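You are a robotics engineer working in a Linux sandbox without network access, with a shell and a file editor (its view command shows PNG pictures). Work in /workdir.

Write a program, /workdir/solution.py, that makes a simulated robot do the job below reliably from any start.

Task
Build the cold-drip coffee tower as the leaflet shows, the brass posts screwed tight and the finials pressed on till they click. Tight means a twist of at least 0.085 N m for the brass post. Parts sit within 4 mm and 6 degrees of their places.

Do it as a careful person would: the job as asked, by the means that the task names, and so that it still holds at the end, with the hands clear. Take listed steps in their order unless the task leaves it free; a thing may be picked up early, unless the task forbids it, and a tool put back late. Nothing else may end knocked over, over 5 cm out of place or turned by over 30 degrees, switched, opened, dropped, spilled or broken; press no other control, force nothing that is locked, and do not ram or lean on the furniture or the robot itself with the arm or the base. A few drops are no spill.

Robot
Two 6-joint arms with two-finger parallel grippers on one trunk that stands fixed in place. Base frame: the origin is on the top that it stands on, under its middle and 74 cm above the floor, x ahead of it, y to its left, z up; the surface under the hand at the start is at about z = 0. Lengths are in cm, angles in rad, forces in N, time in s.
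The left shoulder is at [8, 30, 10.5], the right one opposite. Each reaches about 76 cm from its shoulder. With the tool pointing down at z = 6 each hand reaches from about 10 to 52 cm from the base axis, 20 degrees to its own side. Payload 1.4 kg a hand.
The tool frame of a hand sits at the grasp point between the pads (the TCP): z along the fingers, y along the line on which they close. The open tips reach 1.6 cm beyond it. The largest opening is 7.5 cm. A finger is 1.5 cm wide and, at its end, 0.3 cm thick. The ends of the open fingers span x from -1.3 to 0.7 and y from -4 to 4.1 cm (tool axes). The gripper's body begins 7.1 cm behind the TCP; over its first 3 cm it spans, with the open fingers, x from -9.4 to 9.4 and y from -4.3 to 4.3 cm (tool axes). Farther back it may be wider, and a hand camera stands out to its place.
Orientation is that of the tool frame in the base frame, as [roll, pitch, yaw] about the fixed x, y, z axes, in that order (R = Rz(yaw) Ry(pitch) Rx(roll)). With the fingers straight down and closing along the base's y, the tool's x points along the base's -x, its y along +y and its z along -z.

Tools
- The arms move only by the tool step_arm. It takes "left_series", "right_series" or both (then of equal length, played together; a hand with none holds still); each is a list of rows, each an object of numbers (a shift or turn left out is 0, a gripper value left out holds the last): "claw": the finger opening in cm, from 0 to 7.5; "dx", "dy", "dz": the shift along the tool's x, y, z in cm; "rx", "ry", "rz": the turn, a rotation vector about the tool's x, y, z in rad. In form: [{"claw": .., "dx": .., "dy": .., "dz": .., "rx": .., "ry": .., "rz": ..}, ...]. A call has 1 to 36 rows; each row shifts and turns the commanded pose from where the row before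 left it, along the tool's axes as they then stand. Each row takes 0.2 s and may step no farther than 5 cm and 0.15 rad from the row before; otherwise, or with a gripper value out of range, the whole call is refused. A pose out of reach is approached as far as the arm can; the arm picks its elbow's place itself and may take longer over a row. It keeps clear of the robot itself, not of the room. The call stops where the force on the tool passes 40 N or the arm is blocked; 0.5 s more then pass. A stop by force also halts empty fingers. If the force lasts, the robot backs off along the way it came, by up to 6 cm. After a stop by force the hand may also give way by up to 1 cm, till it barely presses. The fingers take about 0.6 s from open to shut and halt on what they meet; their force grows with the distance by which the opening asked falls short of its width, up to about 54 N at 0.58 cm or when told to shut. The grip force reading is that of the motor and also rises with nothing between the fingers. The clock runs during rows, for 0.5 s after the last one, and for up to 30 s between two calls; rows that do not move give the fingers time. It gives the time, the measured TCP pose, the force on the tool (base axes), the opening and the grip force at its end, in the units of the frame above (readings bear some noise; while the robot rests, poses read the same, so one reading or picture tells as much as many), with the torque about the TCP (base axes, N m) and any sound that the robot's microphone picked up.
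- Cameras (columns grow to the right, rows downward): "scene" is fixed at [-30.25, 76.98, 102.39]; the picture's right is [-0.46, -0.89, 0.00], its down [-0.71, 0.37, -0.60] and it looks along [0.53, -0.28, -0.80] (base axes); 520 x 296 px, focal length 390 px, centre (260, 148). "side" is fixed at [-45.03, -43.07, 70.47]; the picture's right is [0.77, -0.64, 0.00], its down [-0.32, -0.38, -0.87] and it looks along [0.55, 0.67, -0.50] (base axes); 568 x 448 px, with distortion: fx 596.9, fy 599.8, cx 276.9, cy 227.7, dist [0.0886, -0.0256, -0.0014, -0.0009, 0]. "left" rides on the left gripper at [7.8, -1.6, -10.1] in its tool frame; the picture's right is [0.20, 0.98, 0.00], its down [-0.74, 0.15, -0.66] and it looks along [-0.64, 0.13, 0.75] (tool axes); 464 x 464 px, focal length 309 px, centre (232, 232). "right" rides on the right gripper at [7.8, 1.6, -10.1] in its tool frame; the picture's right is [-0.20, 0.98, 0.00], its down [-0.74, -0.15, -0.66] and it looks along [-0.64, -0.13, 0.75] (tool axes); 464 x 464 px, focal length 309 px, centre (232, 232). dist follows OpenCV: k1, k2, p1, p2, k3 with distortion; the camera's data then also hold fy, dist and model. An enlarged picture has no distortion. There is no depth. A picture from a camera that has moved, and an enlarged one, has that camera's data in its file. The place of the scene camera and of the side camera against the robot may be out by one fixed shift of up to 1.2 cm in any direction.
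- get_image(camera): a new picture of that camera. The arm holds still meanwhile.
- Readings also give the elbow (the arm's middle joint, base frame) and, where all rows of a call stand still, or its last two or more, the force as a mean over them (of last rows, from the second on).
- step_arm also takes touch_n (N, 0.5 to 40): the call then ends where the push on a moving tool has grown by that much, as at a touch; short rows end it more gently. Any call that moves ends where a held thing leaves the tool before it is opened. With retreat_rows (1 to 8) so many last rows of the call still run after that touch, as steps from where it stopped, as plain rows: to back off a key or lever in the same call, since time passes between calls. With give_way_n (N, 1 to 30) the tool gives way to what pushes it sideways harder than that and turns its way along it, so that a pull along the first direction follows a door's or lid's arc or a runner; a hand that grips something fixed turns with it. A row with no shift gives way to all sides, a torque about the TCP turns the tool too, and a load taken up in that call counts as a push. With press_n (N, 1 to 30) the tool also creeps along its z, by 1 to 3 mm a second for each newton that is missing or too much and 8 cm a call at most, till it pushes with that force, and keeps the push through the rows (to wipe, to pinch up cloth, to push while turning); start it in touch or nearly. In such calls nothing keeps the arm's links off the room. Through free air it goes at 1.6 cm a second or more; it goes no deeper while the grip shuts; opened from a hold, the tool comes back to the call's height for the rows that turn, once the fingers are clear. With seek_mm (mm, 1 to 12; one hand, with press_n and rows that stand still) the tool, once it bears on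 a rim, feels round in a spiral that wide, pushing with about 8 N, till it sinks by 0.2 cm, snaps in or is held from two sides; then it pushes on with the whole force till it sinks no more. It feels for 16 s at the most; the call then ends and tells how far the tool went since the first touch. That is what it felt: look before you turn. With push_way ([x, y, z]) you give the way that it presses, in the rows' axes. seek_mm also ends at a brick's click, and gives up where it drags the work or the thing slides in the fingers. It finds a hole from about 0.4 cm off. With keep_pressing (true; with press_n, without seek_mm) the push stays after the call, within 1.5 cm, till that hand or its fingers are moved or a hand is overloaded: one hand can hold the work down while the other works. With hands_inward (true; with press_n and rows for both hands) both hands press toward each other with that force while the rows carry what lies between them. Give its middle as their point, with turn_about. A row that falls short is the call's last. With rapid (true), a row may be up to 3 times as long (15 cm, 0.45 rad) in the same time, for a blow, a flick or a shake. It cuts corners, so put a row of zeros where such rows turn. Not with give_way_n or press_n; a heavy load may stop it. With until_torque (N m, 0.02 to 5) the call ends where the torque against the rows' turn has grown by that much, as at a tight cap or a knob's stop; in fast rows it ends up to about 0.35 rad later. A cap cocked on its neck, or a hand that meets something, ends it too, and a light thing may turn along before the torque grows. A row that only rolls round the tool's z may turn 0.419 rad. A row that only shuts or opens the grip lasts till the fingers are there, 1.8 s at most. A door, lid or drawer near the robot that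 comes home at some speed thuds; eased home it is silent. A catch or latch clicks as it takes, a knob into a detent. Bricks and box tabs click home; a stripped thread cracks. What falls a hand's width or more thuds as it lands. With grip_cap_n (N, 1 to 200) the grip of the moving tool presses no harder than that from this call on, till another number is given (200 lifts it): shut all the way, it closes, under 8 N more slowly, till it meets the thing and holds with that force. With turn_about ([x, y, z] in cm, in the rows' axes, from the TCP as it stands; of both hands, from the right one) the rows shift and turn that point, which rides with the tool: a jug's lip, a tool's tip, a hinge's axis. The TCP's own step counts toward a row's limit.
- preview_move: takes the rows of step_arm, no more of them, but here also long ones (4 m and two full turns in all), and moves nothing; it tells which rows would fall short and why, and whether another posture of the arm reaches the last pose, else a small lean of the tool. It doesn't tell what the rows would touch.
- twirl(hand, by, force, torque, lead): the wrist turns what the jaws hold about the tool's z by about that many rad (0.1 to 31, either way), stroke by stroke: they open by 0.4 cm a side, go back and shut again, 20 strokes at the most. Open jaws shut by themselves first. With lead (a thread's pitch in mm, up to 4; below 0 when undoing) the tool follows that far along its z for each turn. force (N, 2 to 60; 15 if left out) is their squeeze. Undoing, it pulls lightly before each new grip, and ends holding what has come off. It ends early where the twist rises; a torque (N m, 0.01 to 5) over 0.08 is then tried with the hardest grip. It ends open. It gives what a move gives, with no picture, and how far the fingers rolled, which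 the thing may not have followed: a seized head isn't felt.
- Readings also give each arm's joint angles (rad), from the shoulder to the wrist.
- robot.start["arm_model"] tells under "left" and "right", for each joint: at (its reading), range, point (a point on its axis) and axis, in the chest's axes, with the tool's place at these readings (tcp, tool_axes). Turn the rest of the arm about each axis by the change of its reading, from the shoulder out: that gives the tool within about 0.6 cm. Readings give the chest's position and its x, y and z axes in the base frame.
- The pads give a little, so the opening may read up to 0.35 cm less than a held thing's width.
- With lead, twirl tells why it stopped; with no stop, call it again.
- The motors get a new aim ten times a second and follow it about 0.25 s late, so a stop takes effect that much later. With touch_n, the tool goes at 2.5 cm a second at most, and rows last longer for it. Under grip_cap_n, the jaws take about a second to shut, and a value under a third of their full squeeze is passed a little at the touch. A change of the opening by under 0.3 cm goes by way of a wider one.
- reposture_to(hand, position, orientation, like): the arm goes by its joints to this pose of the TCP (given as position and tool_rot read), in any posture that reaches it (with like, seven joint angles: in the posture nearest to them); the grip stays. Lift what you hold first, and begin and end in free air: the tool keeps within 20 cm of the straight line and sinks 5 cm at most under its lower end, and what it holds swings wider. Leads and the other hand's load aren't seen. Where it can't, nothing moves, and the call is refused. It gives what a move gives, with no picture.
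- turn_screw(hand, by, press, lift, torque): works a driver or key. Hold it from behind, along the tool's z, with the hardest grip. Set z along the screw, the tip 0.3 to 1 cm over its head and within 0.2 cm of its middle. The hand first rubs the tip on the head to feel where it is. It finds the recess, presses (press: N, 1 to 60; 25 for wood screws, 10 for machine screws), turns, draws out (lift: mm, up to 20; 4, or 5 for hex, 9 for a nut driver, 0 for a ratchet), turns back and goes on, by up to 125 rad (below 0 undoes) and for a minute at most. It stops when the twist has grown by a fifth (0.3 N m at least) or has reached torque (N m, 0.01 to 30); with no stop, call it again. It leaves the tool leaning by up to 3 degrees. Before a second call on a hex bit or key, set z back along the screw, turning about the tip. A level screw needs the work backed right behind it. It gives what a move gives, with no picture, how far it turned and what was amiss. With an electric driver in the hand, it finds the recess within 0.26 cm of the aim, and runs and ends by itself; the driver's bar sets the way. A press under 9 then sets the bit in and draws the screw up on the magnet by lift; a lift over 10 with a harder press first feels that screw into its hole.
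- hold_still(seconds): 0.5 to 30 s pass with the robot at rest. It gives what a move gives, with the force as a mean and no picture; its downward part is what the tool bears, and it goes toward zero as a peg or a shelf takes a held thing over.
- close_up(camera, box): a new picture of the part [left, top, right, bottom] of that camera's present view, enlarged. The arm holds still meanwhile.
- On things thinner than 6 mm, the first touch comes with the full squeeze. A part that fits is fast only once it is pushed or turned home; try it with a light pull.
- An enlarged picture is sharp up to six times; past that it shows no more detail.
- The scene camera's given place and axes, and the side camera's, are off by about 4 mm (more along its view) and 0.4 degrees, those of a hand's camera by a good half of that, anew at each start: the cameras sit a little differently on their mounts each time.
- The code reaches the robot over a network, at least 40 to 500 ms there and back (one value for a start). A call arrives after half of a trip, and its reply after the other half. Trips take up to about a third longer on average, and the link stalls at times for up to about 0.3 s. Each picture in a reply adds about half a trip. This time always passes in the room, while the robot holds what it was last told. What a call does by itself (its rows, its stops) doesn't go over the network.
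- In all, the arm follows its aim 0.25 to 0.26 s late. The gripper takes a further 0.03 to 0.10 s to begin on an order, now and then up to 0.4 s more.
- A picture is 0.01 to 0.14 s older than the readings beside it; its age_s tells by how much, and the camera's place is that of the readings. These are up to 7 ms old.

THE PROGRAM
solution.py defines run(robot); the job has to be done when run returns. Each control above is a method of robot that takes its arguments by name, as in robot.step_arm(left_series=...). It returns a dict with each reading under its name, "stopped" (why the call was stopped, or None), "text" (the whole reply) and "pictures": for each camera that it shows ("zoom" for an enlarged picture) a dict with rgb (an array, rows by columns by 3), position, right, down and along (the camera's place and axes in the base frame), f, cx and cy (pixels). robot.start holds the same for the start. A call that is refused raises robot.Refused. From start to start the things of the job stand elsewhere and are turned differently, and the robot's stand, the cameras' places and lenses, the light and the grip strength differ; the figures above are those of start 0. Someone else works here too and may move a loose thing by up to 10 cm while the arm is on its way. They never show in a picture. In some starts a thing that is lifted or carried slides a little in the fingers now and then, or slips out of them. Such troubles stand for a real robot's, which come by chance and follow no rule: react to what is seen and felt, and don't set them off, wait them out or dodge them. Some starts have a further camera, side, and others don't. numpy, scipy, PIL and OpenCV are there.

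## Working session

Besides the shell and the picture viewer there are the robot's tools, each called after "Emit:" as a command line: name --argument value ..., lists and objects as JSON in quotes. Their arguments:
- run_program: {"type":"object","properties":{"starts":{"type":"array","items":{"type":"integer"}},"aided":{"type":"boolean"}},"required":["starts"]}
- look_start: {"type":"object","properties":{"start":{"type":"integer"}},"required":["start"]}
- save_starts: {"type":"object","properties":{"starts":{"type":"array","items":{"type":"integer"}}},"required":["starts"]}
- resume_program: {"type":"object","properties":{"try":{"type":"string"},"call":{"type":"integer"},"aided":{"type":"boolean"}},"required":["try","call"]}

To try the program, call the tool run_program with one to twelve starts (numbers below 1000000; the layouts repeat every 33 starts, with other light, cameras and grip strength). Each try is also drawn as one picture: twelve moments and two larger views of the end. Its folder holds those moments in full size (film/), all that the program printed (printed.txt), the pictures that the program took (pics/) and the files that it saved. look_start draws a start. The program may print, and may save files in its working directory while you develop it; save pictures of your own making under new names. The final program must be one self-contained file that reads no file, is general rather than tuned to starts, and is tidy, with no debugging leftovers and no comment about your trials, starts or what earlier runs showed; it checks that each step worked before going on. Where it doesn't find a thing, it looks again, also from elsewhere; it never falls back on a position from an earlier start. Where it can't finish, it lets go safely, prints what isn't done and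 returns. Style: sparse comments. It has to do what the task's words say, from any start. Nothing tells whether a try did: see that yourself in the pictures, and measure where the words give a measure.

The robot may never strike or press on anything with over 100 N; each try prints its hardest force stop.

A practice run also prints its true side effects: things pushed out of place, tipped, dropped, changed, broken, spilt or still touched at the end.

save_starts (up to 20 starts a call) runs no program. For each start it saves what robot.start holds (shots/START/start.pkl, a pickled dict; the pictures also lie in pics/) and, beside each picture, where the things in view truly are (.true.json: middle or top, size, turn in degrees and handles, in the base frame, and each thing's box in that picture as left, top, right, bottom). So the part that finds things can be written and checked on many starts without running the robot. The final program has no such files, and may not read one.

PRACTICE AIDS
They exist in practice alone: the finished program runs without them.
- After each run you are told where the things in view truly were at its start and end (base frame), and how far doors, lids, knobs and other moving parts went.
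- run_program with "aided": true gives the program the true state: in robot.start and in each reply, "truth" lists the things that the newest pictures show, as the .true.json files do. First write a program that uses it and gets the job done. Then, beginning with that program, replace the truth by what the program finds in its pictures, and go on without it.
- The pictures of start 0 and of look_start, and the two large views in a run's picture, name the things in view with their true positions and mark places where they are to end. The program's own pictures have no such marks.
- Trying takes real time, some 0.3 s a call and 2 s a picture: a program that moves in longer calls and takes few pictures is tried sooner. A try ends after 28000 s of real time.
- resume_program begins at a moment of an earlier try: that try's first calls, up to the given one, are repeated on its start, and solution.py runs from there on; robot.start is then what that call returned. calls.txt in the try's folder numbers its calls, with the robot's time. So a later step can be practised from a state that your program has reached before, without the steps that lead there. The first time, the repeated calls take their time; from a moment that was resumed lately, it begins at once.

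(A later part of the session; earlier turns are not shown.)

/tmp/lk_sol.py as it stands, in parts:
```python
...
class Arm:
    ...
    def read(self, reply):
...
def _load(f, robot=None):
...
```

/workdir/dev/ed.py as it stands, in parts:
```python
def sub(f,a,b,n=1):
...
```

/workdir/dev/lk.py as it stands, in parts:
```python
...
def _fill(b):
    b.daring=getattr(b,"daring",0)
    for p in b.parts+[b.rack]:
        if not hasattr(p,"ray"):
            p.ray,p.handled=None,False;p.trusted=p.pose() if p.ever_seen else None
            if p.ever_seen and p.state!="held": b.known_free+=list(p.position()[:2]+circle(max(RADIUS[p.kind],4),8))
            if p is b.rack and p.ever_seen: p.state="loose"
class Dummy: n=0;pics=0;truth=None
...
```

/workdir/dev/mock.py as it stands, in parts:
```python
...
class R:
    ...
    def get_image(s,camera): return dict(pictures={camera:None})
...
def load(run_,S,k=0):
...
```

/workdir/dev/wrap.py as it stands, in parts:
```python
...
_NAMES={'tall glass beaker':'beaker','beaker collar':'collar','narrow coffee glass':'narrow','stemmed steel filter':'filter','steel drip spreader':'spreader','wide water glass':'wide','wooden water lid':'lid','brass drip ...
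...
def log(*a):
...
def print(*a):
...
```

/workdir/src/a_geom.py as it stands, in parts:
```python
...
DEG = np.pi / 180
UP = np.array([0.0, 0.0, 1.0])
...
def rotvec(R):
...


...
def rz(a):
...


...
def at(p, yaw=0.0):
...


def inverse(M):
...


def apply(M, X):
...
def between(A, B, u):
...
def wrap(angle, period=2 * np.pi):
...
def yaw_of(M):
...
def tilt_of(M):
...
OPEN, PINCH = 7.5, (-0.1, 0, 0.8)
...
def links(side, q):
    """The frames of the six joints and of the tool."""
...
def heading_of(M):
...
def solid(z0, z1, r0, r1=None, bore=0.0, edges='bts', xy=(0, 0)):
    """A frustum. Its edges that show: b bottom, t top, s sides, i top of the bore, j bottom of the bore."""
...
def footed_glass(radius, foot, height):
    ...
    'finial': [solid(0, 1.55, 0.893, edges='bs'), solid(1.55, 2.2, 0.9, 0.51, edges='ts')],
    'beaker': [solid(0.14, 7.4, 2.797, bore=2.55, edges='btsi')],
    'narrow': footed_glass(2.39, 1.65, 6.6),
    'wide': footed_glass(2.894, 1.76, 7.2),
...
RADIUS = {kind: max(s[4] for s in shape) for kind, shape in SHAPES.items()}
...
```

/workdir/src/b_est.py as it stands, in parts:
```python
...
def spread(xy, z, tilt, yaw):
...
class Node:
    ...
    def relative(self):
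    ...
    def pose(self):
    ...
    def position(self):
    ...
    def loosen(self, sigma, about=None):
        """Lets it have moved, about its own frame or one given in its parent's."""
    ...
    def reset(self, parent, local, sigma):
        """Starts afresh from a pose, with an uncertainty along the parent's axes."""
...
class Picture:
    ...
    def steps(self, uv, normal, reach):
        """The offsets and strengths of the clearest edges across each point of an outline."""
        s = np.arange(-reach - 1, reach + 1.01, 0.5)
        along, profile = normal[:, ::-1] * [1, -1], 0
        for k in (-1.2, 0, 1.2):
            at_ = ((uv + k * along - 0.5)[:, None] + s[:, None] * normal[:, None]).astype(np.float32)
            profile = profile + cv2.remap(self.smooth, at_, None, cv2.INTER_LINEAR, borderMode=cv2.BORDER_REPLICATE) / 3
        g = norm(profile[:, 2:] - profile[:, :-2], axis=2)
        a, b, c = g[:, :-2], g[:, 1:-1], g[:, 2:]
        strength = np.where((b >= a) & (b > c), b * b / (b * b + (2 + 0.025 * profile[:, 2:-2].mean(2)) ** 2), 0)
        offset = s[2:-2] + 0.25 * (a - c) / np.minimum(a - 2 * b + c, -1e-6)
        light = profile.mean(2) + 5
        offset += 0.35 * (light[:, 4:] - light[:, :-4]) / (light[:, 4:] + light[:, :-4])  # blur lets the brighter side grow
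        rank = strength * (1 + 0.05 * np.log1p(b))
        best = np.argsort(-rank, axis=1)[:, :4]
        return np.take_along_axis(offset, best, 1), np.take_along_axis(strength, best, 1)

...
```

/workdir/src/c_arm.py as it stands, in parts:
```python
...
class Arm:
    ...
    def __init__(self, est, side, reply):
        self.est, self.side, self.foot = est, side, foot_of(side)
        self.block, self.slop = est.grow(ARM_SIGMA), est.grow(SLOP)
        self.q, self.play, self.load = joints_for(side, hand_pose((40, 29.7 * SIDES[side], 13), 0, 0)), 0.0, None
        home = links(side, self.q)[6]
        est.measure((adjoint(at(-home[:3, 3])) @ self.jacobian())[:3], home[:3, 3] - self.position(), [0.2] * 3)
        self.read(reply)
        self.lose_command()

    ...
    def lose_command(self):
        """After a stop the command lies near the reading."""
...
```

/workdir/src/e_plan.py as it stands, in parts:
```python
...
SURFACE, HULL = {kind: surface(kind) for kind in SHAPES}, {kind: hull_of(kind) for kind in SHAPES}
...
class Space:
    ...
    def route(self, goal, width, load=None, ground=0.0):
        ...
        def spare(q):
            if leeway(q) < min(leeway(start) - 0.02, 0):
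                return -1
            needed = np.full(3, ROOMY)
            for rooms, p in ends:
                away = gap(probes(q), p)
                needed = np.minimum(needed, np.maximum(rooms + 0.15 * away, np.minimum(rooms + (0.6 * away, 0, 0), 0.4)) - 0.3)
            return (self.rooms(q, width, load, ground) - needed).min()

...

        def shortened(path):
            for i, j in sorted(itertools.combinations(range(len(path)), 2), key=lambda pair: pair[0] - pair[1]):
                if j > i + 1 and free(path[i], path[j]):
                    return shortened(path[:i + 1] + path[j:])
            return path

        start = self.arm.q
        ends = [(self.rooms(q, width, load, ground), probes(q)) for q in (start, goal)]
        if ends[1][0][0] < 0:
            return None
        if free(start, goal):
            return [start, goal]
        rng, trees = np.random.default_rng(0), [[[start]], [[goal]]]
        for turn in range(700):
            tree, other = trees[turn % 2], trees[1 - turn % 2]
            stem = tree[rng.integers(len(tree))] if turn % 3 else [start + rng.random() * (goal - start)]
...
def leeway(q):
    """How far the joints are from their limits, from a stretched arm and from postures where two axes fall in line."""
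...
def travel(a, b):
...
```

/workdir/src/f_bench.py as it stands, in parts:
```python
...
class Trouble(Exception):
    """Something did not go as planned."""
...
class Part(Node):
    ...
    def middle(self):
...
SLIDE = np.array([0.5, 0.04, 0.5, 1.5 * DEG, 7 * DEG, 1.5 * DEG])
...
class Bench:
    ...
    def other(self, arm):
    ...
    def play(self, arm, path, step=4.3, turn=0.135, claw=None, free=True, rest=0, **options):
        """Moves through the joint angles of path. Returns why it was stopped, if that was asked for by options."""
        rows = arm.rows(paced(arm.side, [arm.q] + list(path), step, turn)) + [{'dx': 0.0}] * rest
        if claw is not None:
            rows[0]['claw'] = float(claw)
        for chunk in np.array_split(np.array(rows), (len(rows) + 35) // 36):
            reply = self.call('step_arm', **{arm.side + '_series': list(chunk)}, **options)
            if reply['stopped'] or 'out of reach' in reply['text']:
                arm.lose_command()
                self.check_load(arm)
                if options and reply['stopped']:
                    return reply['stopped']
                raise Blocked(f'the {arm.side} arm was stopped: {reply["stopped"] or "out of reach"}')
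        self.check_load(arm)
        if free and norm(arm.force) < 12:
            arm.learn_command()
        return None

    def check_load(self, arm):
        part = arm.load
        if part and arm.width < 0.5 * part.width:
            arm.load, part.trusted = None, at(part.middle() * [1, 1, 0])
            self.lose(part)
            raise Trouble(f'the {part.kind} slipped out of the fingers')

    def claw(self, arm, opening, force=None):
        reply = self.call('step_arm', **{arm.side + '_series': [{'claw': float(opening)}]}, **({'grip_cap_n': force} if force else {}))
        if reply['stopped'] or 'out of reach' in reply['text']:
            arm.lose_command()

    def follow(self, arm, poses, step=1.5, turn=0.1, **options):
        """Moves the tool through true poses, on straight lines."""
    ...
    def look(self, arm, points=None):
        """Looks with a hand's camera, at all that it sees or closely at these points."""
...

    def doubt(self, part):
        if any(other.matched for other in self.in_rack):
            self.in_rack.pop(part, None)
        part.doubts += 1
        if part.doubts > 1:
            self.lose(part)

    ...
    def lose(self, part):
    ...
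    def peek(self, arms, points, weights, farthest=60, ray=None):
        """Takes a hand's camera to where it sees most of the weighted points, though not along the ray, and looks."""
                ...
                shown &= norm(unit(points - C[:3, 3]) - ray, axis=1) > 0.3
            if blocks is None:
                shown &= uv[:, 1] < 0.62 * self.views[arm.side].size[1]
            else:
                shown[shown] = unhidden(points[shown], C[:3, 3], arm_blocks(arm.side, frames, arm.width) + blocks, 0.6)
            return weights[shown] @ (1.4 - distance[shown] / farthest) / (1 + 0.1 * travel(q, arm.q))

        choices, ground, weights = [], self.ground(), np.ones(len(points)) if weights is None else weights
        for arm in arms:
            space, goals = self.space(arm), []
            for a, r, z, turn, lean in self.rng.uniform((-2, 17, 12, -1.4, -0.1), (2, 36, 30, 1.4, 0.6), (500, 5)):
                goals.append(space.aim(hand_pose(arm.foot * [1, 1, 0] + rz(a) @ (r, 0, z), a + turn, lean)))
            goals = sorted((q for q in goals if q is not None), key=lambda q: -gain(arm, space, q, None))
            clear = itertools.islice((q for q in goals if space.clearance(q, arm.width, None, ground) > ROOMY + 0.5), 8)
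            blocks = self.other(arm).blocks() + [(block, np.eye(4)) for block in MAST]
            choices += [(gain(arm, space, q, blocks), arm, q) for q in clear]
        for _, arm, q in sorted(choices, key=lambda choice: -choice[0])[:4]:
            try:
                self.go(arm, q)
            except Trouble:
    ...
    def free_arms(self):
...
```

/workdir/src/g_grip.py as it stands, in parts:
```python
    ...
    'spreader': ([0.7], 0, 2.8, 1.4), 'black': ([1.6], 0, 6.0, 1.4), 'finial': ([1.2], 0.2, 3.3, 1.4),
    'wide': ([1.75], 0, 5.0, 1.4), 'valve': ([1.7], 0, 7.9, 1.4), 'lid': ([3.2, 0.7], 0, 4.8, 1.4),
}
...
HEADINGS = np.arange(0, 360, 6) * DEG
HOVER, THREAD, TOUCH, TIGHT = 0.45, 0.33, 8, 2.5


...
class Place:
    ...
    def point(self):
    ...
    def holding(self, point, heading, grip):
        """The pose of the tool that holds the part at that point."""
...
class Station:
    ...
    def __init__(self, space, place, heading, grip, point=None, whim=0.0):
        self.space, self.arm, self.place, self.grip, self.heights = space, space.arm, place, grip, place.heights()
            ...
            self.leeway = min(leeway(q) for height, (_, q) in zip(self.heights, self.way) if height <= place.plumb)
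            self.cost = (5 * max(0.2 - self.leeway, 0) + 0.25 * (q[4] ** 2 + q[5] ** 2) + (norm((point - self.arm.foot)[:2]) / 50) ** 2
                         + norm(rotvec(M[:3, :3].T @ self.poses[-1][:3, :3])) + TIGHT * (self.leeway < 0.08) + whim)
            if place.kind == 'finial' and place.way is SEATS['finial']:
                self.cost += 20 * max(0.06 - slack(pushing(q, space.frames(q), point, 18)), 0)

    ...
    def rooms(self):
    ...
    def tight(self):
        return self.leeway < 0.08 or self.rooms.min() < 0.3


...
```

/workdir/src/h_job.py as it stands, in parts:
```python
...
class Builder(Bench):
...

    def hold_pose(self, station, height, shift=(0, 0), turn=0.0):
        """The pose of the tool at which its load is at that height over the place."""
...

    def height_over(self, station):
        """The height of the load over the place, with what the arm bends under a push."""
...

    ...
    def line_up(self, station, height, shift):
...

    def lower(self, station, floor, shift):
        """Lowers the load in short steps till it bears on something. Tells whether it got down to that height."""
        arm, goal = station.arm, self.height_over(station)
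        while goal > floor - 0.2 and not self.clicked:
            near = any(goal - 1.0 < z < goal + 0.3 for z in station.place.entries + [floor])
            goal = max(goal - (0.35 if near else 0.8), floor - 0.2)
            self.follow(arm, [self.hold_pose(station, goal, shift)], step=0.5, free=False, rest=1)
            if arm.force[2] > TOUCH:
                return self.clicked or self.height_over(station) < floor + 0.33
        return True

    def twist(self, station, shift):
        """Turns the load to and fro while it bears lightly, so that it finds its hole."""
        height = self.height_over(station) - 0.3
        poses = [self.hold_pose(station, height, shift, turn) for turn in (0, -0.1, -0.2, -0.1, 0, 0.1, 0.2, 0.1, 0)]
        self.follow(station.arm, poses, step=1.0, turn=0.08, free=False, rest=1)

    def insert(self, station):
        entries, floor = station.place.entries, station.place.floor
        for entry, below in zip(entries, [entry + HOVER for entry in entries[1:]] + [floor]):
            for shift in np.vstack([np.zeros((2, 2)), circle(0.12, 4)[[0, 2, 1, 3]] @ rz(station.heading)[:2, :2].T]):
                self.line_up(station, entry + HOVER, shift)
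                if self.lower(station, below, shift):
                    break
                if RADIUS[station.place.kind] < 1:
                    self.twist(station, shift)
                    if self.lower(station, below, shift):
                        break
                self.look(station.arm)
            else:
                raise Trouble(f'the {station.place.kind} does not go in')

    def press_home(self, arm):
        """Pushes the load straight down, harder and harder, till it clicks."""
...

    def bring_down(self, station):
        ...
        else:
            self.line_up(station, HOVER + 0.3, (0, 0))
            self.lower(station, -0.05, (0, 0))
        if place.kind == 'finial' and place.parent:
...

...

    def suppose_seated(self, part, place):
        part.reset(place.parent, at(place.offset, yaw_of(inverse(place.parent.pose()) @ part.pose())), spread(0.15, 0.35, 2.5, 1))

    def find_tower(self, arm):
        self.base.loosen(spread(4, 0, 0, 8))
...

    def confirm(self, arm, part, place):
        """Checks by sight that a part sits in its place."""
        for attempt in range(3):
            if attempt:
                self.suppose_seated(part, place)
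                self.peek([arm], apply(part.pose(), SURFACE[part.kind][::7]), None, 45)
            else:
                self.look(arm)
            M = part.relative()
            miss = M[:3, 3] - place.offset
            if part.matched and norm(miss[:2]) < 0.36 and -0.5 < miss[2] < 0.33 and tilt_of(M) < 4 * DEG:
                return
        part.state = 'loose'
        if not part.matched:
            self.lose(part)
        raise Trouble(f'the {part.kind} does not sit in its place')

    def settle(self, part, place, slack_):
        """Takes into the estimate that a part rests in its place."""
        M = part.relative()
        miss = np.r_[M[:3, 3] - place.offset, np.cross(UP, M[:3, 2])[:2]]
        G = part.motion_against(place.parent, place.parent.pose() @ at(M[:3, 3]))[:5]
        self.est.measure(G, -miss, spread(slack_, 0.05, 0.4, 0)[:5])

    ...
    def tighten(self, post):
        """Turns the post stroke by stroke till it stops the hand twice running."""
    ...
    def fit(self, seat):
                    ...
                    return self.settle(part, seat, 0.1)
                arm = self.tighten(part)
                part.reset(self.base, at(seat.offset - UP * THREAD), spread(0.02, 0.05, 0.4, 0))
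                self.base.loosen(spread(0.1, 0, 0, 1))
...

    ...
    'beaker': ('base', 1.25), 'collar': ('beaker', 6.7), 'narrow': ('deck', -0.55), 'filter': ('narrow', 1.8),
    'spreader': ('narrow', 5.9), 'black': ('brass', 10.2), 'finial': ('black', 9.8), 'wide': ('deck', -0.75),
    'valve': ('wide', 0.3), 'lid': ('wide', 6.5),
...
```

```bash
cd /workdir && sed -n '150,200p' dev/wrap.py; cat dev/mk.py dev/mocks.sh; grep -h "robot's body" data/02[234]/*/log.txt | wc -l; python - <<'E'
import json,glob
print(json.load(open(sorted(glob.glob('/workdir/shots/*/pics/*scene*.true.json'))[0])) if glob.glob('/workdir/shots/*/pics/*scene*.true.json') else glob.glob('/workdir/shots/0/*'))
E
```

```text
        while True:
            k = len(LEAFLET) - len(steps)
            _dump((b, steps, spy.n), 'ck%02d.pkl' % k)
            if not steps or k >= CFG['until']: break
            log(f'STEP {k} {steps[0]} call {spy.n} t {spy.t} cpu {time.process_time():.0f}')
            _DROP['k'] = k; b.fit(b.seat_for(steps[0])); steps.pop(0)
    except (Trouble, robot.Refused) as trouble:
        log(traceback.format_exc()); _print('Stopped:', trouble)
    except Exception:
        log(traceback.format_exc()); _print(traceback.format_exc()[-300:])
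    try:
        if b and CFG['until'] > 20: b.leave()
    except Exception: log(traceback.format_exc())
    pickle.dump(_MOVES, open('moves.pkl', 'wb'))
    log('END', len(LEAFLET) - len(steps), 'calls', spy.n, 't', spy.t, 'cpu %.0f' % time.process_time())
    _print('steps', len(LEAFLET) - len(steps), 'calls', spy.n, 'pics', spy.pics, 'cpu %.0f' % time.process_time())
import sys,glob
src=''.join(open(f).read() for f in sorted(glob.glob('/workdir/src/[a-z]_*.py')))
if sys.argv[1:]!=['final']: src+=open('/workdir/dev/wrap.py').read().replace('#CFG#','CFG.update(%s)'%','.join(sys.argv[1:]))
compile(src,'solution.py','exec');open('/workdir/solution.py','w').write(src);print(len(src.split('\n')),'lines')
#!/bin/bash
# mocks.sh RUN S...
export OMP_NUM_THREADS=1; r=$1; shift
printf "%s\n" "$@" | xargs -P2 -n1 timeout 280 python /workdir/dev/mock.py $r 2>&1 | cut -c1-330
5
{'time_s': 0.0, 'things': [{'name': 'tall glass beaker', 'centre': [45.0, 17.7, 3.7], 'size': [5.6, 5.6, 7.4], 'yaw': -52.0, 'tilt': 0, 'foot_top_z': [0.0, 7.4], 'box': [306, 90, 322, 116]}, {'name': 'beaker collar', 'centre': [9.2, 7.0, 0.9], 'size': [5.6, 5.6, 1.7], 'yaw': -1.0, 'tilt': 0, 'foot_top_z': [0.0, 1.7], 'box': [394, 164, 413, 180]}, {'name': 'narrow coffee glass', 'centre': [24.2, -3.6, 3.3], 'size': [4.8, 4.8, 6.6], 'yaw': 74.0, 'tilt': 0, 'foot_top_z': [0.0, 6.6], 'box': [392, 111, 411, 133]}, {'name': 'stemmed steel filter', 'centre': [36.9, -0.5, 1.9], 'size': [4.0, 4.0, 3.7], 'yaw': -89.0, 'tilt': 0, 'foot_top_z': [0.0, 3.7], 'box': [363, 100, 374, 112]}, {'name': 'steel drip spreader', 'centre': [26.6, 19.1, 0.9], 'size': [4.8, 4.8, 1.7], 'yaw': -132.0, 'tilt': 0, 'foot_top_z': [0.0, 1.7]}, {'name': 'wide water glass', 'centre': [34.6, 8.7, 3.6], 'size': [5.8, 5.8, 7.2], 'yaw': -28.0, 'tilt':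 0, 'foot_top_z': [0.0, 7.2]}, {'name': 'wooden water lid', 'centre': [20.7, 29.1, 0.9], 'size': [5.8, 5.8, 1.7], 'yaw': 51.0, 'tilt': 0, 'foot_top_z': [0.0, 1.7], 'box': [314, 163, 333, 180]}, {'name': 'brass drip valve', 'centre': [13.1, 60.9, 5.8], 'size': [1.8, 1.8, 9.4], 'yaw': -75.0, 'tilt': 0, 'foot_top_z': [1.1, 10.5], 'box': [240, 219, 246, 236]}, {'name': 'round deck', 'centre': [36.1, 60.1, 1.9], 'size': [14.0, 14.0, 1.0], 'yaw': -111.0, 'tilt': 0, 'foot_top_z': [1.4, 2.4], 'box': [190, 153, 236, 192]}, {'name': 'round deck', 'centre': [42.1, 76.0, 1.9], 'size': [14.0, 14.0, 1.0], 'yaw': -111.0, 'tilt': 0, 'foot_top_z': [1.4, 2.4], 'box': [135, 158, 181, 198]}, {'name': 'black post', 'centre': [14.9, 43.3, 6.3], 'size': [1.7, 1.7, 11.0], 'yaw': -75.0, 'tilt': 0, 'foot_top_z': [0.8, 11.8], 'box': [291, 185, 299, 208]}, {'name': 'black post', 'centre': [13.5, 48.6, 6.3], 'size': [1.7, 1.7, 11.0], 'yaw': -75.0, 'tilt': 0, 'foot_top_z': [0.8, 11.8], 'box': [278, 197, 285, 219]}, {'name': 'black post', 'centre': [12.1, 53.9, 6.3], 'size': [1.7, 1.7, 11.0], 'yaw': -75.0, 'tilt': 0, 'foot_top_z': [0.8, 11.8], 'box': [264, 209, 270, 231]}, {'name': 'brass post', 'centre': [20.3, 44.8, 6.7], 'size': [1.7, 1.7, 11.8], 'yaw': -75.0, 'tilt': 0, 'foot_top_z': [0.8, 12.6], 'box': [278, 171, 285, 195]}, {'name': 'brass finial', 'centre': [35.5, 25.3, 1.1], 'size': [1.8, 1.8, 2.2], 'yaw': -102.0, 'tilt': 0, 'foot_top_z': [0.0, 2.2], 'box': [306, 131, 312, 139]}, {'name': 'brass post', 'centre': [18.9, 50.1, 6.7], 'size': [1.7, 1.7, 11.8], 'yaw': -75.0, 'tilt': 0, 'foot_top_z': [0.8, 12.6], 'box': [265, 182, 271, 206]}]}
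```

```bash
cd /workdir && export OMP_NUM_THREADS=1; cat > dev/moved.py <<'E'
"""moved.py RUN S...: when the built brass posts truly moved"""
exec(open('/workdir/dev/lk.py').read())
import re
for S in sys.argv[2:]:
    d=f'/workdir/data/{sys.argv[1]}/{S}/';steps=[(int(m[3]),m[1]+m[2]) for m in re.finditer(r'STEP (\d+) (\w+) call (\d+)',open(d+'log.txt').read())]
    posts=[];first=[];out=[]
    for f in sorted(glob.glob(d+'looks/*.pkl')):
        truth=_load(f,Dummy())[4];n=int(f[-8:-4])
        for t in truth or []:
            c=np.array(t['centre'])
            if t['name']=='brass post' and 8.2<c[2]<8.45:
                k=[i for i,p in enumerate(posts) if norm(p-c[:2])<3]
                if not k: posts.append(c[:2]);first.append(c[:2]);continue
                if norm(posts[k[0]]-c[:2])>0.15: out.append(f'{n}({[s for m,s in steps if m<n][-1]}) p{k[0]} {c[:2]-posts[k[0]]}');posts[k[0]]=c[:2]
    print(S,*[np.round(p-q,1) for p,q in zip(posts,first)],'|',*out)
E
(python dev/moved.py 026 20 29 16 22 25 & python dev/moved.py 026 28 30 31 32 43 ; wait) | cut -c1-400
```

```text
20 [0. 0.] [0. 0.] |
29 [0. 0.] [0. 0.] [ 0.  -1.4] | 382(2brass) p2 [ 0.  -1.4]
16 [0. 0.] [0. 0.] |
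22 [0. 0.] [0. 0.] |
25 [0. 0.] [0. 0.] |
28 [0. 0.] [0. 0.] |
30 [0. 0.] [0. 0.] |
31 [0. 0.] [0. 0.] |
32 [0. 0.] [0. 0.] [0. 0.] |
43 [0. 0.] [0. 0.] |
```

```bash
cd /workdir && python - <<'E'
exec(open('/workdir/dev/ed.py').read())
sub('a_geom.py',"footed_glass(2.39, 1.65, 6.6)","footed_glass(2.39, 1.7, 6.6)")
sub('a_geom.py',"solid(0.14, 7.4, 2.797","solid(0.17, 7.4, 2.797")
sub('b_est.py',"offset += 0.35 *","offset += 0.4 *")
sub('h_job.py',"'wide': ('deck', -0.75)","'wide': ('deck', -0.62)")
sub('g_grip.py',"'wide': ([1.75], 0, 5.0, 1.4)","'wide': ([1.62], 0, 5.0, 1.4)")
# refused postures
sub('c_arm.py','''        home = links(side, self.q)[6]
''','''        self.refused = []  # postures at which the robot would not go on, for fear of meeting itself
        home = links(side, self.q)[6]
''')
sub('f_bench.py','''                arm.lose_command()
                self.check_load(arm)
                if options''','''                arm.lose_command()
                arm.refused += [arm.q] * ('would meet' in reply['text'])
                self.check_load(arm, 'left the tool' in reply['text'])
                if options''')
between('f_bench.py','    def check_load(','    def claw(','''    def check_load(self, arm, gone=False):
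        part = arm.load
        if not part or arm.width > 0.6 * part.width and not gone:
            return
        if part.kind in ('brass', 'black') and abs(arm.width - 0.75) < 0.15:
            part.local, part.width = part.local @ at(-3.6 * UP), arm.width
            part.loosen(2 * SLIDE, at(PINCH))
            raise Trouble(f'the {part.kind} post hangs by its pin')
        arm.load, part.trusted = None, at(part.middle() * [1, 1, 0])
        self.lose(part)
        raise Trouble(f'the {part.kind} slipped out of the fingers')

''')
sub('g_grip.py','''            self.cost = (5 * max(0.2 - self.leeway, 0) + 0.25 * (q[4] ** 2 + q[5] ** 2) + (norm((point - self.arm.foot)[:2]) / 50) ** 2
                         + norm(rotvec(M[:3, :3].T @ self.poses[-1][:3, :3])) + TIGHT * (self.leeway < 0.08) + whim)
''','''            self.flaws = (self.leeway < 0.08) + 2 * sum(any(travel(q, bad) < 0.25 for _, q in self.way) for bad in self.arm.refused)
            self.cost = (5 * max(0.2 - self.leeway, 0) + 0.25 * (q[4] ** 2 + q[5] ** 2) + (norm((point - self.arm.foot)[:2]) / 50) ** 2
                         + norm(rotvec(M[:3, :3].T @ self.poses[-1][:3, :3])) + TIGHT * self.flaws + whim)
''')
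sub('g_grip.py',"return self.leeway < 0.08 or self.rooms.min() < 0.3","return self.flaws > 0 or self.rooms.min() < 0.3")
sub('e_plan.py','''            if leeway(q) < min(leeway(start) - 0.02, 0):
''','''            if leeway(q) < min(leeway(start) - 0.02, 0) or any(travel(q, bad) < berth for bad, berth in refused):
''')
sub('e_plan.py','''        ends = [(self.rooms(q''','''        refused = [(bad, min(0.2, 0.8 * travel(start, bad), 0.8 * travel(goal, bad))) for bad in self.arm.refused]
        ends = [(self.rooms(q''')
sub('f_bench.py','''    def doubt(self, part):
        if any(other.matched for other in self.in_rack):
            self.in_rack.pop(part, None)
        part.doubts += 1
''','''    def doubt(self, part):
        if any(other.matched for other in self.in_rack):
            self.in_rack.pop(part, None)
        part.doubts += part.state == 'loose'
''')
sub('f_bench.py','''        for arm in arms:
            space, goals = self.space(arm), []
            for a, r, z, turn, lean in self.rng.uniform((-2, 17, 12, -1.4, -0.1), (2, 36, 30, 1.4, 0.6), (500, 5)):
''','''        high = np.clip(points[:, 2].mean() / 25, 0, 1)
        for arm in arms:
            space, goals = self.space(arm), []
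            for a, r, z, turn, lean in self.rng.uniform((-2, 17, 12, -1.4, -0.1), (2, 36, 30 + 14 * high, 1.4, 0.6 + high / 2), (500, 5)):
''')
between('h_job.py','    def hold_pose(','    def height_over(','''    def hold_pose(self, station, height, shift=(0, 0, 0)):
        """The pose of the tool at which its load is at that height over the place, shifted by (x, y, turn)."""
        place, grip, heading = station.place, inverse(station.arm.load.relative()), station.heading
        if place.kind == 'deck' and place.parent:
            heading += wrap(yaw_of(self.base.pose()) - heading + heading_of(grip), 120 * DEG)
        return place.holding(place.point() + rz(heading) @ (*shift[:2], height), heading + shift[2], grip)

''')
between('h_job.py','    def lower(','    def press_home(','''    def lower(self, station, floor, shift):
        """Lowers the load in short steps till it bears on something. Tells whether it got down to that height."""
        arm, goal = station.arm, self.height_over(station)
        while goal > floor - 0.2 and not self.clicked:
            near = any(goal - 1.0 < z < goal + 0.5 for z in station.place.entries + [floor])
            goal = max(goal - (0.35 if near else 0.8), floor - 0.2)
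            self.follow(arm, [self.hold_pose(station, goal, shift)], step=0.5, free=False, rest=1)
            if arm.force[2] > TOUCH or self.height_over(station) > goal + LAG:
                break
        return self.clicked or self.height_over(station) < floor + 0.4

    def twist(self, station, shift):
        """Turns the load to and fro while it bears lightly, so that it finds its hole."""
        height = self.height_over(station) - 0.3
        poses = [self.hold_pose(station, height, shift + turn * UP) for turn in (0, -0.1, -0.2, -0.1, 0, 0.1, 0.2, 0.1, 0)]
        self.follow(station.arm, poses, step=1.0, turn=0.08, free=False, rest=1)

    def insert(self, station):
        kind, entries, floor = station.place.kind, station.place.entries, station.place.floor
        for entry, below in zip(entries, [entry + HOVER for entry in entries[1:]] + [floor]):
            for shift in SHIFTS * (1, 1, kind == 'deck'):
                self.line_up(station, entry + HOVER, shift)
                if self.lower(station, below, shift):
                    break
                if RADIUS[kind] < 1:
                    self.twist(station, shift)
                    if self.lower(station, below, shift):
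                        break
                self.look(station.arm)
            else:
                raise Trouble(f'the {kind} does not go in')

''')
sub('h_job.py','''            self.line_up(station, HOVER + 0.3, (0, 0))
            self.lower(station, -0.05, (0, 0))''','''            self.line_up(station, HOVER + 0.3, SHIFTS[0])
            self.lower(station, -0.05, SHIFTS[0])''')
sub('g_grip.py','''HOVER, THREAD, TOUCH, TIGHT = 0.45, 0.33, 8, 2.5
''','''HOVER, THREAD, TOUCH, LAG, TIGHT = 0.45, 0.33, 8, 0.4, 2.5
# where a part is tried, one after the other: ahead of its seat, to the left of it, and turned
SHIFTS = np.array([(0, 0, 0), (0, 0, 0), (0.15, 0, 0.025), (-0.15, 0, -0.025), (0.08, 0.14, -0.025), (0.08, -0.14, 0.025),
                   (0.3, 0, 0), (-0.3, 0, 0)])
''')
between('h_job.py','    def suppose_seated(','    def find_tower(','''    def suppose_seated(self, part, place, doubt=1):
        yaw = yaw_of(inverse(place.parent.pose()) @ part.pose())
        part.reset(place.parent, at(place.offset, yaw), doubt * spread(0.15, 0.35, 2.5, 1))

''')
between('h_job.py','    def confirm(','    def settle(','''    def confirm(self, arm, part, place):
        """Checks by sight that a part sits in its place, unless nothing of it can be seen."""
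        misses = 0
        for attempt in range(6):
            if attempt:
                self.suppose_seated(part, place, 1 + misses // 2)
                lines = self.peek(self.free_arms(), apply(part.pose(), SURFACE[part.kind][::7]), None, 45)
            else:
                lines = self.look(arm)
            if part in lines:
                miss, tilt = part.relative()[:3, 3] - place.offset, tilt_of(part.relative()) * max(RADIUS[part.kind], 2) ** 0.5
                if lines[part].quality > 0.55 and norm(miss[:2]) < 0.36 and -0.4 < miss[2] < 0.33 and tilt < 5.5 * DEG:
                    return
                misses += 1
            if misses > 3 or misses > 1 and attempt == 5:
                part.state = 'loose'
                if not part.matched:
                    self.lose(part)
                raise Trouble(f'the {part.kind} does not sit in its place')
        self.suppose_seated(part, place)

''')
sub('h_job.py','''                arm = self.tighten(part)
''','''                part.reset(self.base, at(seat.offset), spread(0.05, 0.2, 1, 0))
                arm = self.tighten(part)
''')
sub('/workdir/dev/wrap.py','''    pickle.dump(_MOVES,''','''    try:
        if b and spy.truth:
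            T = {(t['name'], *t['centre']): t for c in b.cameras for t in robot.get_image(camera=c)['truth']}.values()
            o = np.round(b.base.position()[:2] * 2 - (0.0, 0)) / 2
            log('TRUE', o, *['%s %+.0f%+.0f z%.1f%s |' % (_NAMES[t['name']][:3], *(10 * (np.array(t['centre'][:2]) - o)), t['centre'][2], ' t%d' % t['tilt'] if t['tilt'] else '') for t in sorted(T, key=lambda t: t['centre'][2]) if t['name'] in _NAMES and norm(t['centre'][:2] - o) < 2])
    except Exception: log(traceback.format_exc())
    pickle.dump(_MOVES,''')
sub('/workdir/dev/lk.py','''    b.daring=getattr''','''    for a in b.arms.values(): a.refused=getattr(a,'refused',[])
    b.daring=getattr''')
E
grep -n "hold_pose\|, (0, 0))" src/h_job.py | cut -c1-160; sed -n 1,80p dev/mock.py
```

```text
189:    def hold_pose(self, station, height, shift=(0, 0, 0)):
208:            self.follow(arm, [self.hold_pose(station, height, shift)], step=1.0, rest=1)
211:            wanted = self.hold_pose(station, height, shift) @ part.relative()
231:            self.follow(arm, [self.hold_pose(station, goal, shift)], step=0.5, free=False, rest=1)
239:        poses = [self.hold_pose(station, height, shift + turn * UP) for turn in (0, -0.1, -0.2, -0.1, 0, 0.1, 0.2, 0.1, 0)]
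277:            self.follow(arm, [self.hold_pose(station, self.height_over(station) - 0.05)], step=0.5, free=False, rest=1)
"""kinematic dry run from a survey checkpoint: python dev/mock.py RUN S [S..]"""
import sys,os,subprocess,json,pickle
src=''.join(open(f).read() for f in sorted(__import__('glob').glob('/workdir/src/[a-z]_*.py')))+open('/workdir/dev/wrap.py').read().replace('#CFG#','CFG.update(views=False,pics=999)')
open('/tmp/mock_sol.py','w').write(src);exec(compile(src,'/tmp/mock_sol.py','exec'))
class Refused(Exception): pass
class R:
    Refused=Refused
    def __init__(s,b):
        s.start={};s.t=0;s.b=b
        s.M={k:links(k,a.q)[6] for k,a in b.arms.items()};s.w={k:7.5 for k in SIDES};s.turn=0
        for k,a in b.arms.items(): a.command=a.reading=s.M[k]
    def step_arm(s,**kw):
        out=dict(stopped=None,text='');b=s.b
        for k in SIDES:
            rows=kw.get(k+'_series',[]);assert len(rows)<=36
            for r in rows:
                d=np.array([r.get(a,0.) for a in('dx','dy','dz','rx','ry','rz')]);assert norm(d[:3])<=5 and norm(d[3:])<=0.15
                if 'until_torque' in kw:
                    s.turn+=norm(d[3:])
                    if s.turn>20.6: out['stopped']='torque';break
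                s.M[k]=s.M[k]@frame(rot(d[3:]),d[:3]);s.t+=0.2
                assert slack(joints_for(k,s.M[k]))>-0.03,(k,joints_for(k,s.M[k]))
                if 'claw' in r:
                    s.w[k]=r['claw']
                    if r['claw']==0: s.w[k]=GRIPS[min([p for p in b.parts if p.kind in GRIPS and (p.state=='loose' or p.kind=='brass')],key=lambda p:norm(apply(p.pose(),UP*GRIPS[p.kind][0])-b.arms[k].position())-(4.4 if p.kind=='deck' else 0)).kind][1]
            if b.arms[k].load and b.arms[k].load.kind=='brass': s.turn=0
            q=joints_for(k,s.M[k]);g=SIDES[k]
            out.update({k+'_position':[float(v) for v in s.M[k][:3,3].round(2)],k+'_tool_rot':list(Rotation.from_matrix(s.M[k][:3,:3]).as_euler('xyz')),k+'_width':s.w[k],k+'_joint angles':[-g*q[0],q[1],0,q[2]+np.pi/2,q[3],g*q[4]+np.pi/2,-g*q[5]],k+'_contact_force':[0,0,0],k+'_wrist_torque':[0,0,0],k+'_finger_force':0})
        s.t+=0.5;out['time_s']=round(s.t,1)
        return out
    def get_image(s,camera): return dict(pictures={camera:None})
    def close_up(s,camera,box): return dict(pictures={'zoom':None})
def study(b,name,data):
    for p in b.parts: p.matched=True
    return {}
Bench.study=study
Builder.press_home=lambda b,arm:None
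FRICTION[:]=0;BACKLASH[0]=1e-9
def load(run_,S,k=0):
    b,steps,n=_load(f'/workdir/data/{run_}/{S}/ck{k:02d}.pkl',None);b.clicked=False;b.daring=0
    for p in b.parts+[b.rack]:
        if not hasattr(p,"ray"):
            p.ray,p.handled=None,False;p.trusted=p.pose() if p.ever_seen else None
            if p.ever_seen: b.known_free+=list(p.position()[:2]+circle(max(RADIUS[p.kind],4),8))
            if p is b.rack and p.ever_seen: p.state="loose"
    b.robot=Spy(R(b));return b,steps
if __name__=='__main__':
  for S in sys.argv[2:]:
    os.makedirs(f'/tmp/mock{S}',exist_ok=True);os.chdir(f'/tmp/mock{S}');_LOG[0]=None;_T0[0]=time.process_time()
    b,steps=load(sys.argv[1],S)
    try:
        while steps:
            log('STEP',19-len(steps),steps[0]);b.fit(b.seat_for(steps[0]));steps.pop(0)
        b.leave()
    except Exception: log(traceback.format_exc())
    L=open('log.txt').read()
    _print(S,'left',steps[:1],'calls',b.robot.n,'t',b.robot.t,'cpu %.0f'%(time.process_time()-_T0[0]),'takes',L.count('> take'),sorted(set(l for l in L.split('\n') if l.startswith('##') or 'Error' in l)),flush=True)
```

```bash
cd /workdir; ls; wc -l src/*.py; cat dev/mock.py; cat dev/mocks.sh; cat dev/mk.py
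```

```text
data
dev
my
pics
runs
shots
solution.py
src
src_bak_022
src_bak_023
src_bak_024
src_bak_026
start0
   337 src/a_geom.py
   257 src/b_est.py
   130 src/c_arm.py
   134 src/d_see.py
   184 src/e_plan.py
   549 src/f_bench.py
   163 src/g_grip.py
   542 src/h_job.py
  2296 total
"""kinematic dry run from a survey checkpoint: python dev/mock.py RUN S [S..]"""
import sys,os,subprocess,json,pickle
src=''.join(open(f).read() for f in sorted(__import__('glob').glob('/workdir/src/[a-z]_*.py')))+open('/workdir/dev/wrap.py').read().replace('#CFG#','CFG.update(views=False,pics=999)')
open('/tmp/mock_sol.py','w').write(src);exec(compile(src,'/tmp/mock_sol.py','exec'))
class Refused(Exception): pass
class R:
    Refused=Refused
    def __init__(s,b):
        s.start={};s.t=0;s.b=b
        s.M={k:links(k,a.q)[6] for k,a in b.arms.items()};s.w={k:7.5 for k in SIDES};s.turn=0
        for k,a in b.arms.items(): a.command=a.reading=s.M[k]
    def step_arm(s,**kw):
        out=dict(stopped=None,text='');b=s.b
        for k in SIDES:
            rows=kw.get(k+'_series',[]);assert len(rows)<=36
            for r in rows:
                d=np.array([r.get(a,0.) for a in('dx','dy','dz','rx','ry','rz')]);assert norm(d[:3])<=5 and norm(d[3:])<=0.15
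                if 'until_torque' in kw:
                    s.turn+=norm(d[3:])
                    if s.turn>20.6: out['stopped']='torque';break
                s.M[k]=s.M[k]@frame(rot(d[3:]),d[:3]);s.t+=0.2
                assert slack(joints_for(k,s.M[k]))>-0.03,(k,joints_for(k,s.M[k]))
                if 'claw' in r:
                    s.w[k]=r['claw']
                    if r['claw']==0: s.w[k]=GRIPS[min([p for p in b.parts if p.kind in GRIPS and (p.state=='loose' or p.kind=='brass')],key=lambda p:norm(apply(p.pose(),UP*GRIPS[p.kind][0])-b.arms[k].position())-(4.4 if p.kind=='deck' else 0)).kind][1]
            if b.arms[k].load and b.arms[k].load.kind=='brass': s.turn=0
            q=joints_for(k,s.M[k]);g=SIDES[k]
            out.update({k+'_position':[float(v) for v in s.M[k][:3,3].round(2)],k+'_tool_rot':list(Rotation.from_matrix(s.M[k][:3,:3]).as_euler('xyz')),k+'_width':s.w[k],k+'_joint angles':[-g*q[0],q[1],0,q[2]+np.pi/2,q[3],g*q[4]+np.pi/2,-g*q[5]],k+'_contact_force':[0,0,0],k+'_wrist_torque':[0,0,0],k+'_finger_force':0})
        s.t+=0.5;out['time_s']=round(s.t,1)
        return out
    def get_image(s,camera): return dict(pictures={camera:None})
    def close_up(s,camera,box): return dict(pictures={'zoom':None})
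def study(b,name,data):
    for p in b.parts: p.matched=True
    return {}
Bench.study=study
Builder.press_home=lambda b,arm:None
FRICTION[:]=0;BACKLASH[0]=1e-9
def load(run_,S,k=0):
    b,steps,n=_load(f'/workdir/data/{run_}/{S}/ck{k:02d}.pkl',None);b.clicked=False;b.daring=0
    for p in b.parts+[b.rack]:
        if not hasattr(p,"ray"):
            p.ray,p.handled=None,False;p.trusted=p.pose() if p.ever_seen else None
            if p.ever_seen: b.known_free+=list(p.position()[:2]+circle(max(RADIUS[p.kind],4),8))
            if p is b.rack and p.ever_seen: p.state="loose"
    b.robot=Spy(R(b));return b,steps
if __name__=='__main__':
  for S in sys.argv[2:]:
    os.makedirs(f'/tmp/mock{S}',exist_ok=True);os.chdir(f'/tmp/mock{S}');_LOG[0]=None;_T0[0]=time.process_time()
    b,steps=load(sys.argv[1],S)
    try:
        while steps:
            log('STEP',19-len(steps),steps[0]);b.fit(b.seat_for(steps[0]));steps.pop(0)
        b.leave()
    except Exception: log(traceback.format_exc())
    L=open('log.txt').read()
    _print(S,'left',steps[:1],'calls',b.robot.n,'t',b.robot.t,'cpu %.0f'%(time.process_time()-_T0[0]),'takes',L.count('> take'),sorted(set(l for l in L.split('\n') if l.startswith('##') or 'Error' in l)),flush=True)
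#!/bin/bash
# mocks.sh RUN S...
export OMP_NUM_THREADS=1; r=$1; shift
printf "%s\n" "$@" | xargs -P2 -n1 timeout 280 python /workdir/dev/mock.py $r 2>&1 | cut -c1-330
import sys,glob
src=''.join(open(f).read() for f in sorted(glob.glob('/workdir/src/[a-z]_*.py')))
if sys.argv[1:]!=['final']: src+=open('/workdir/dev/wrap.py').read().replace('#CFG#','CFG.update(%s)'%','.join(sys.argv[1:]))
compile(src,'solution.py','exec');open('/workdir/solution.py','w').write(src);print(len(src.split('\n')),'lines')
```

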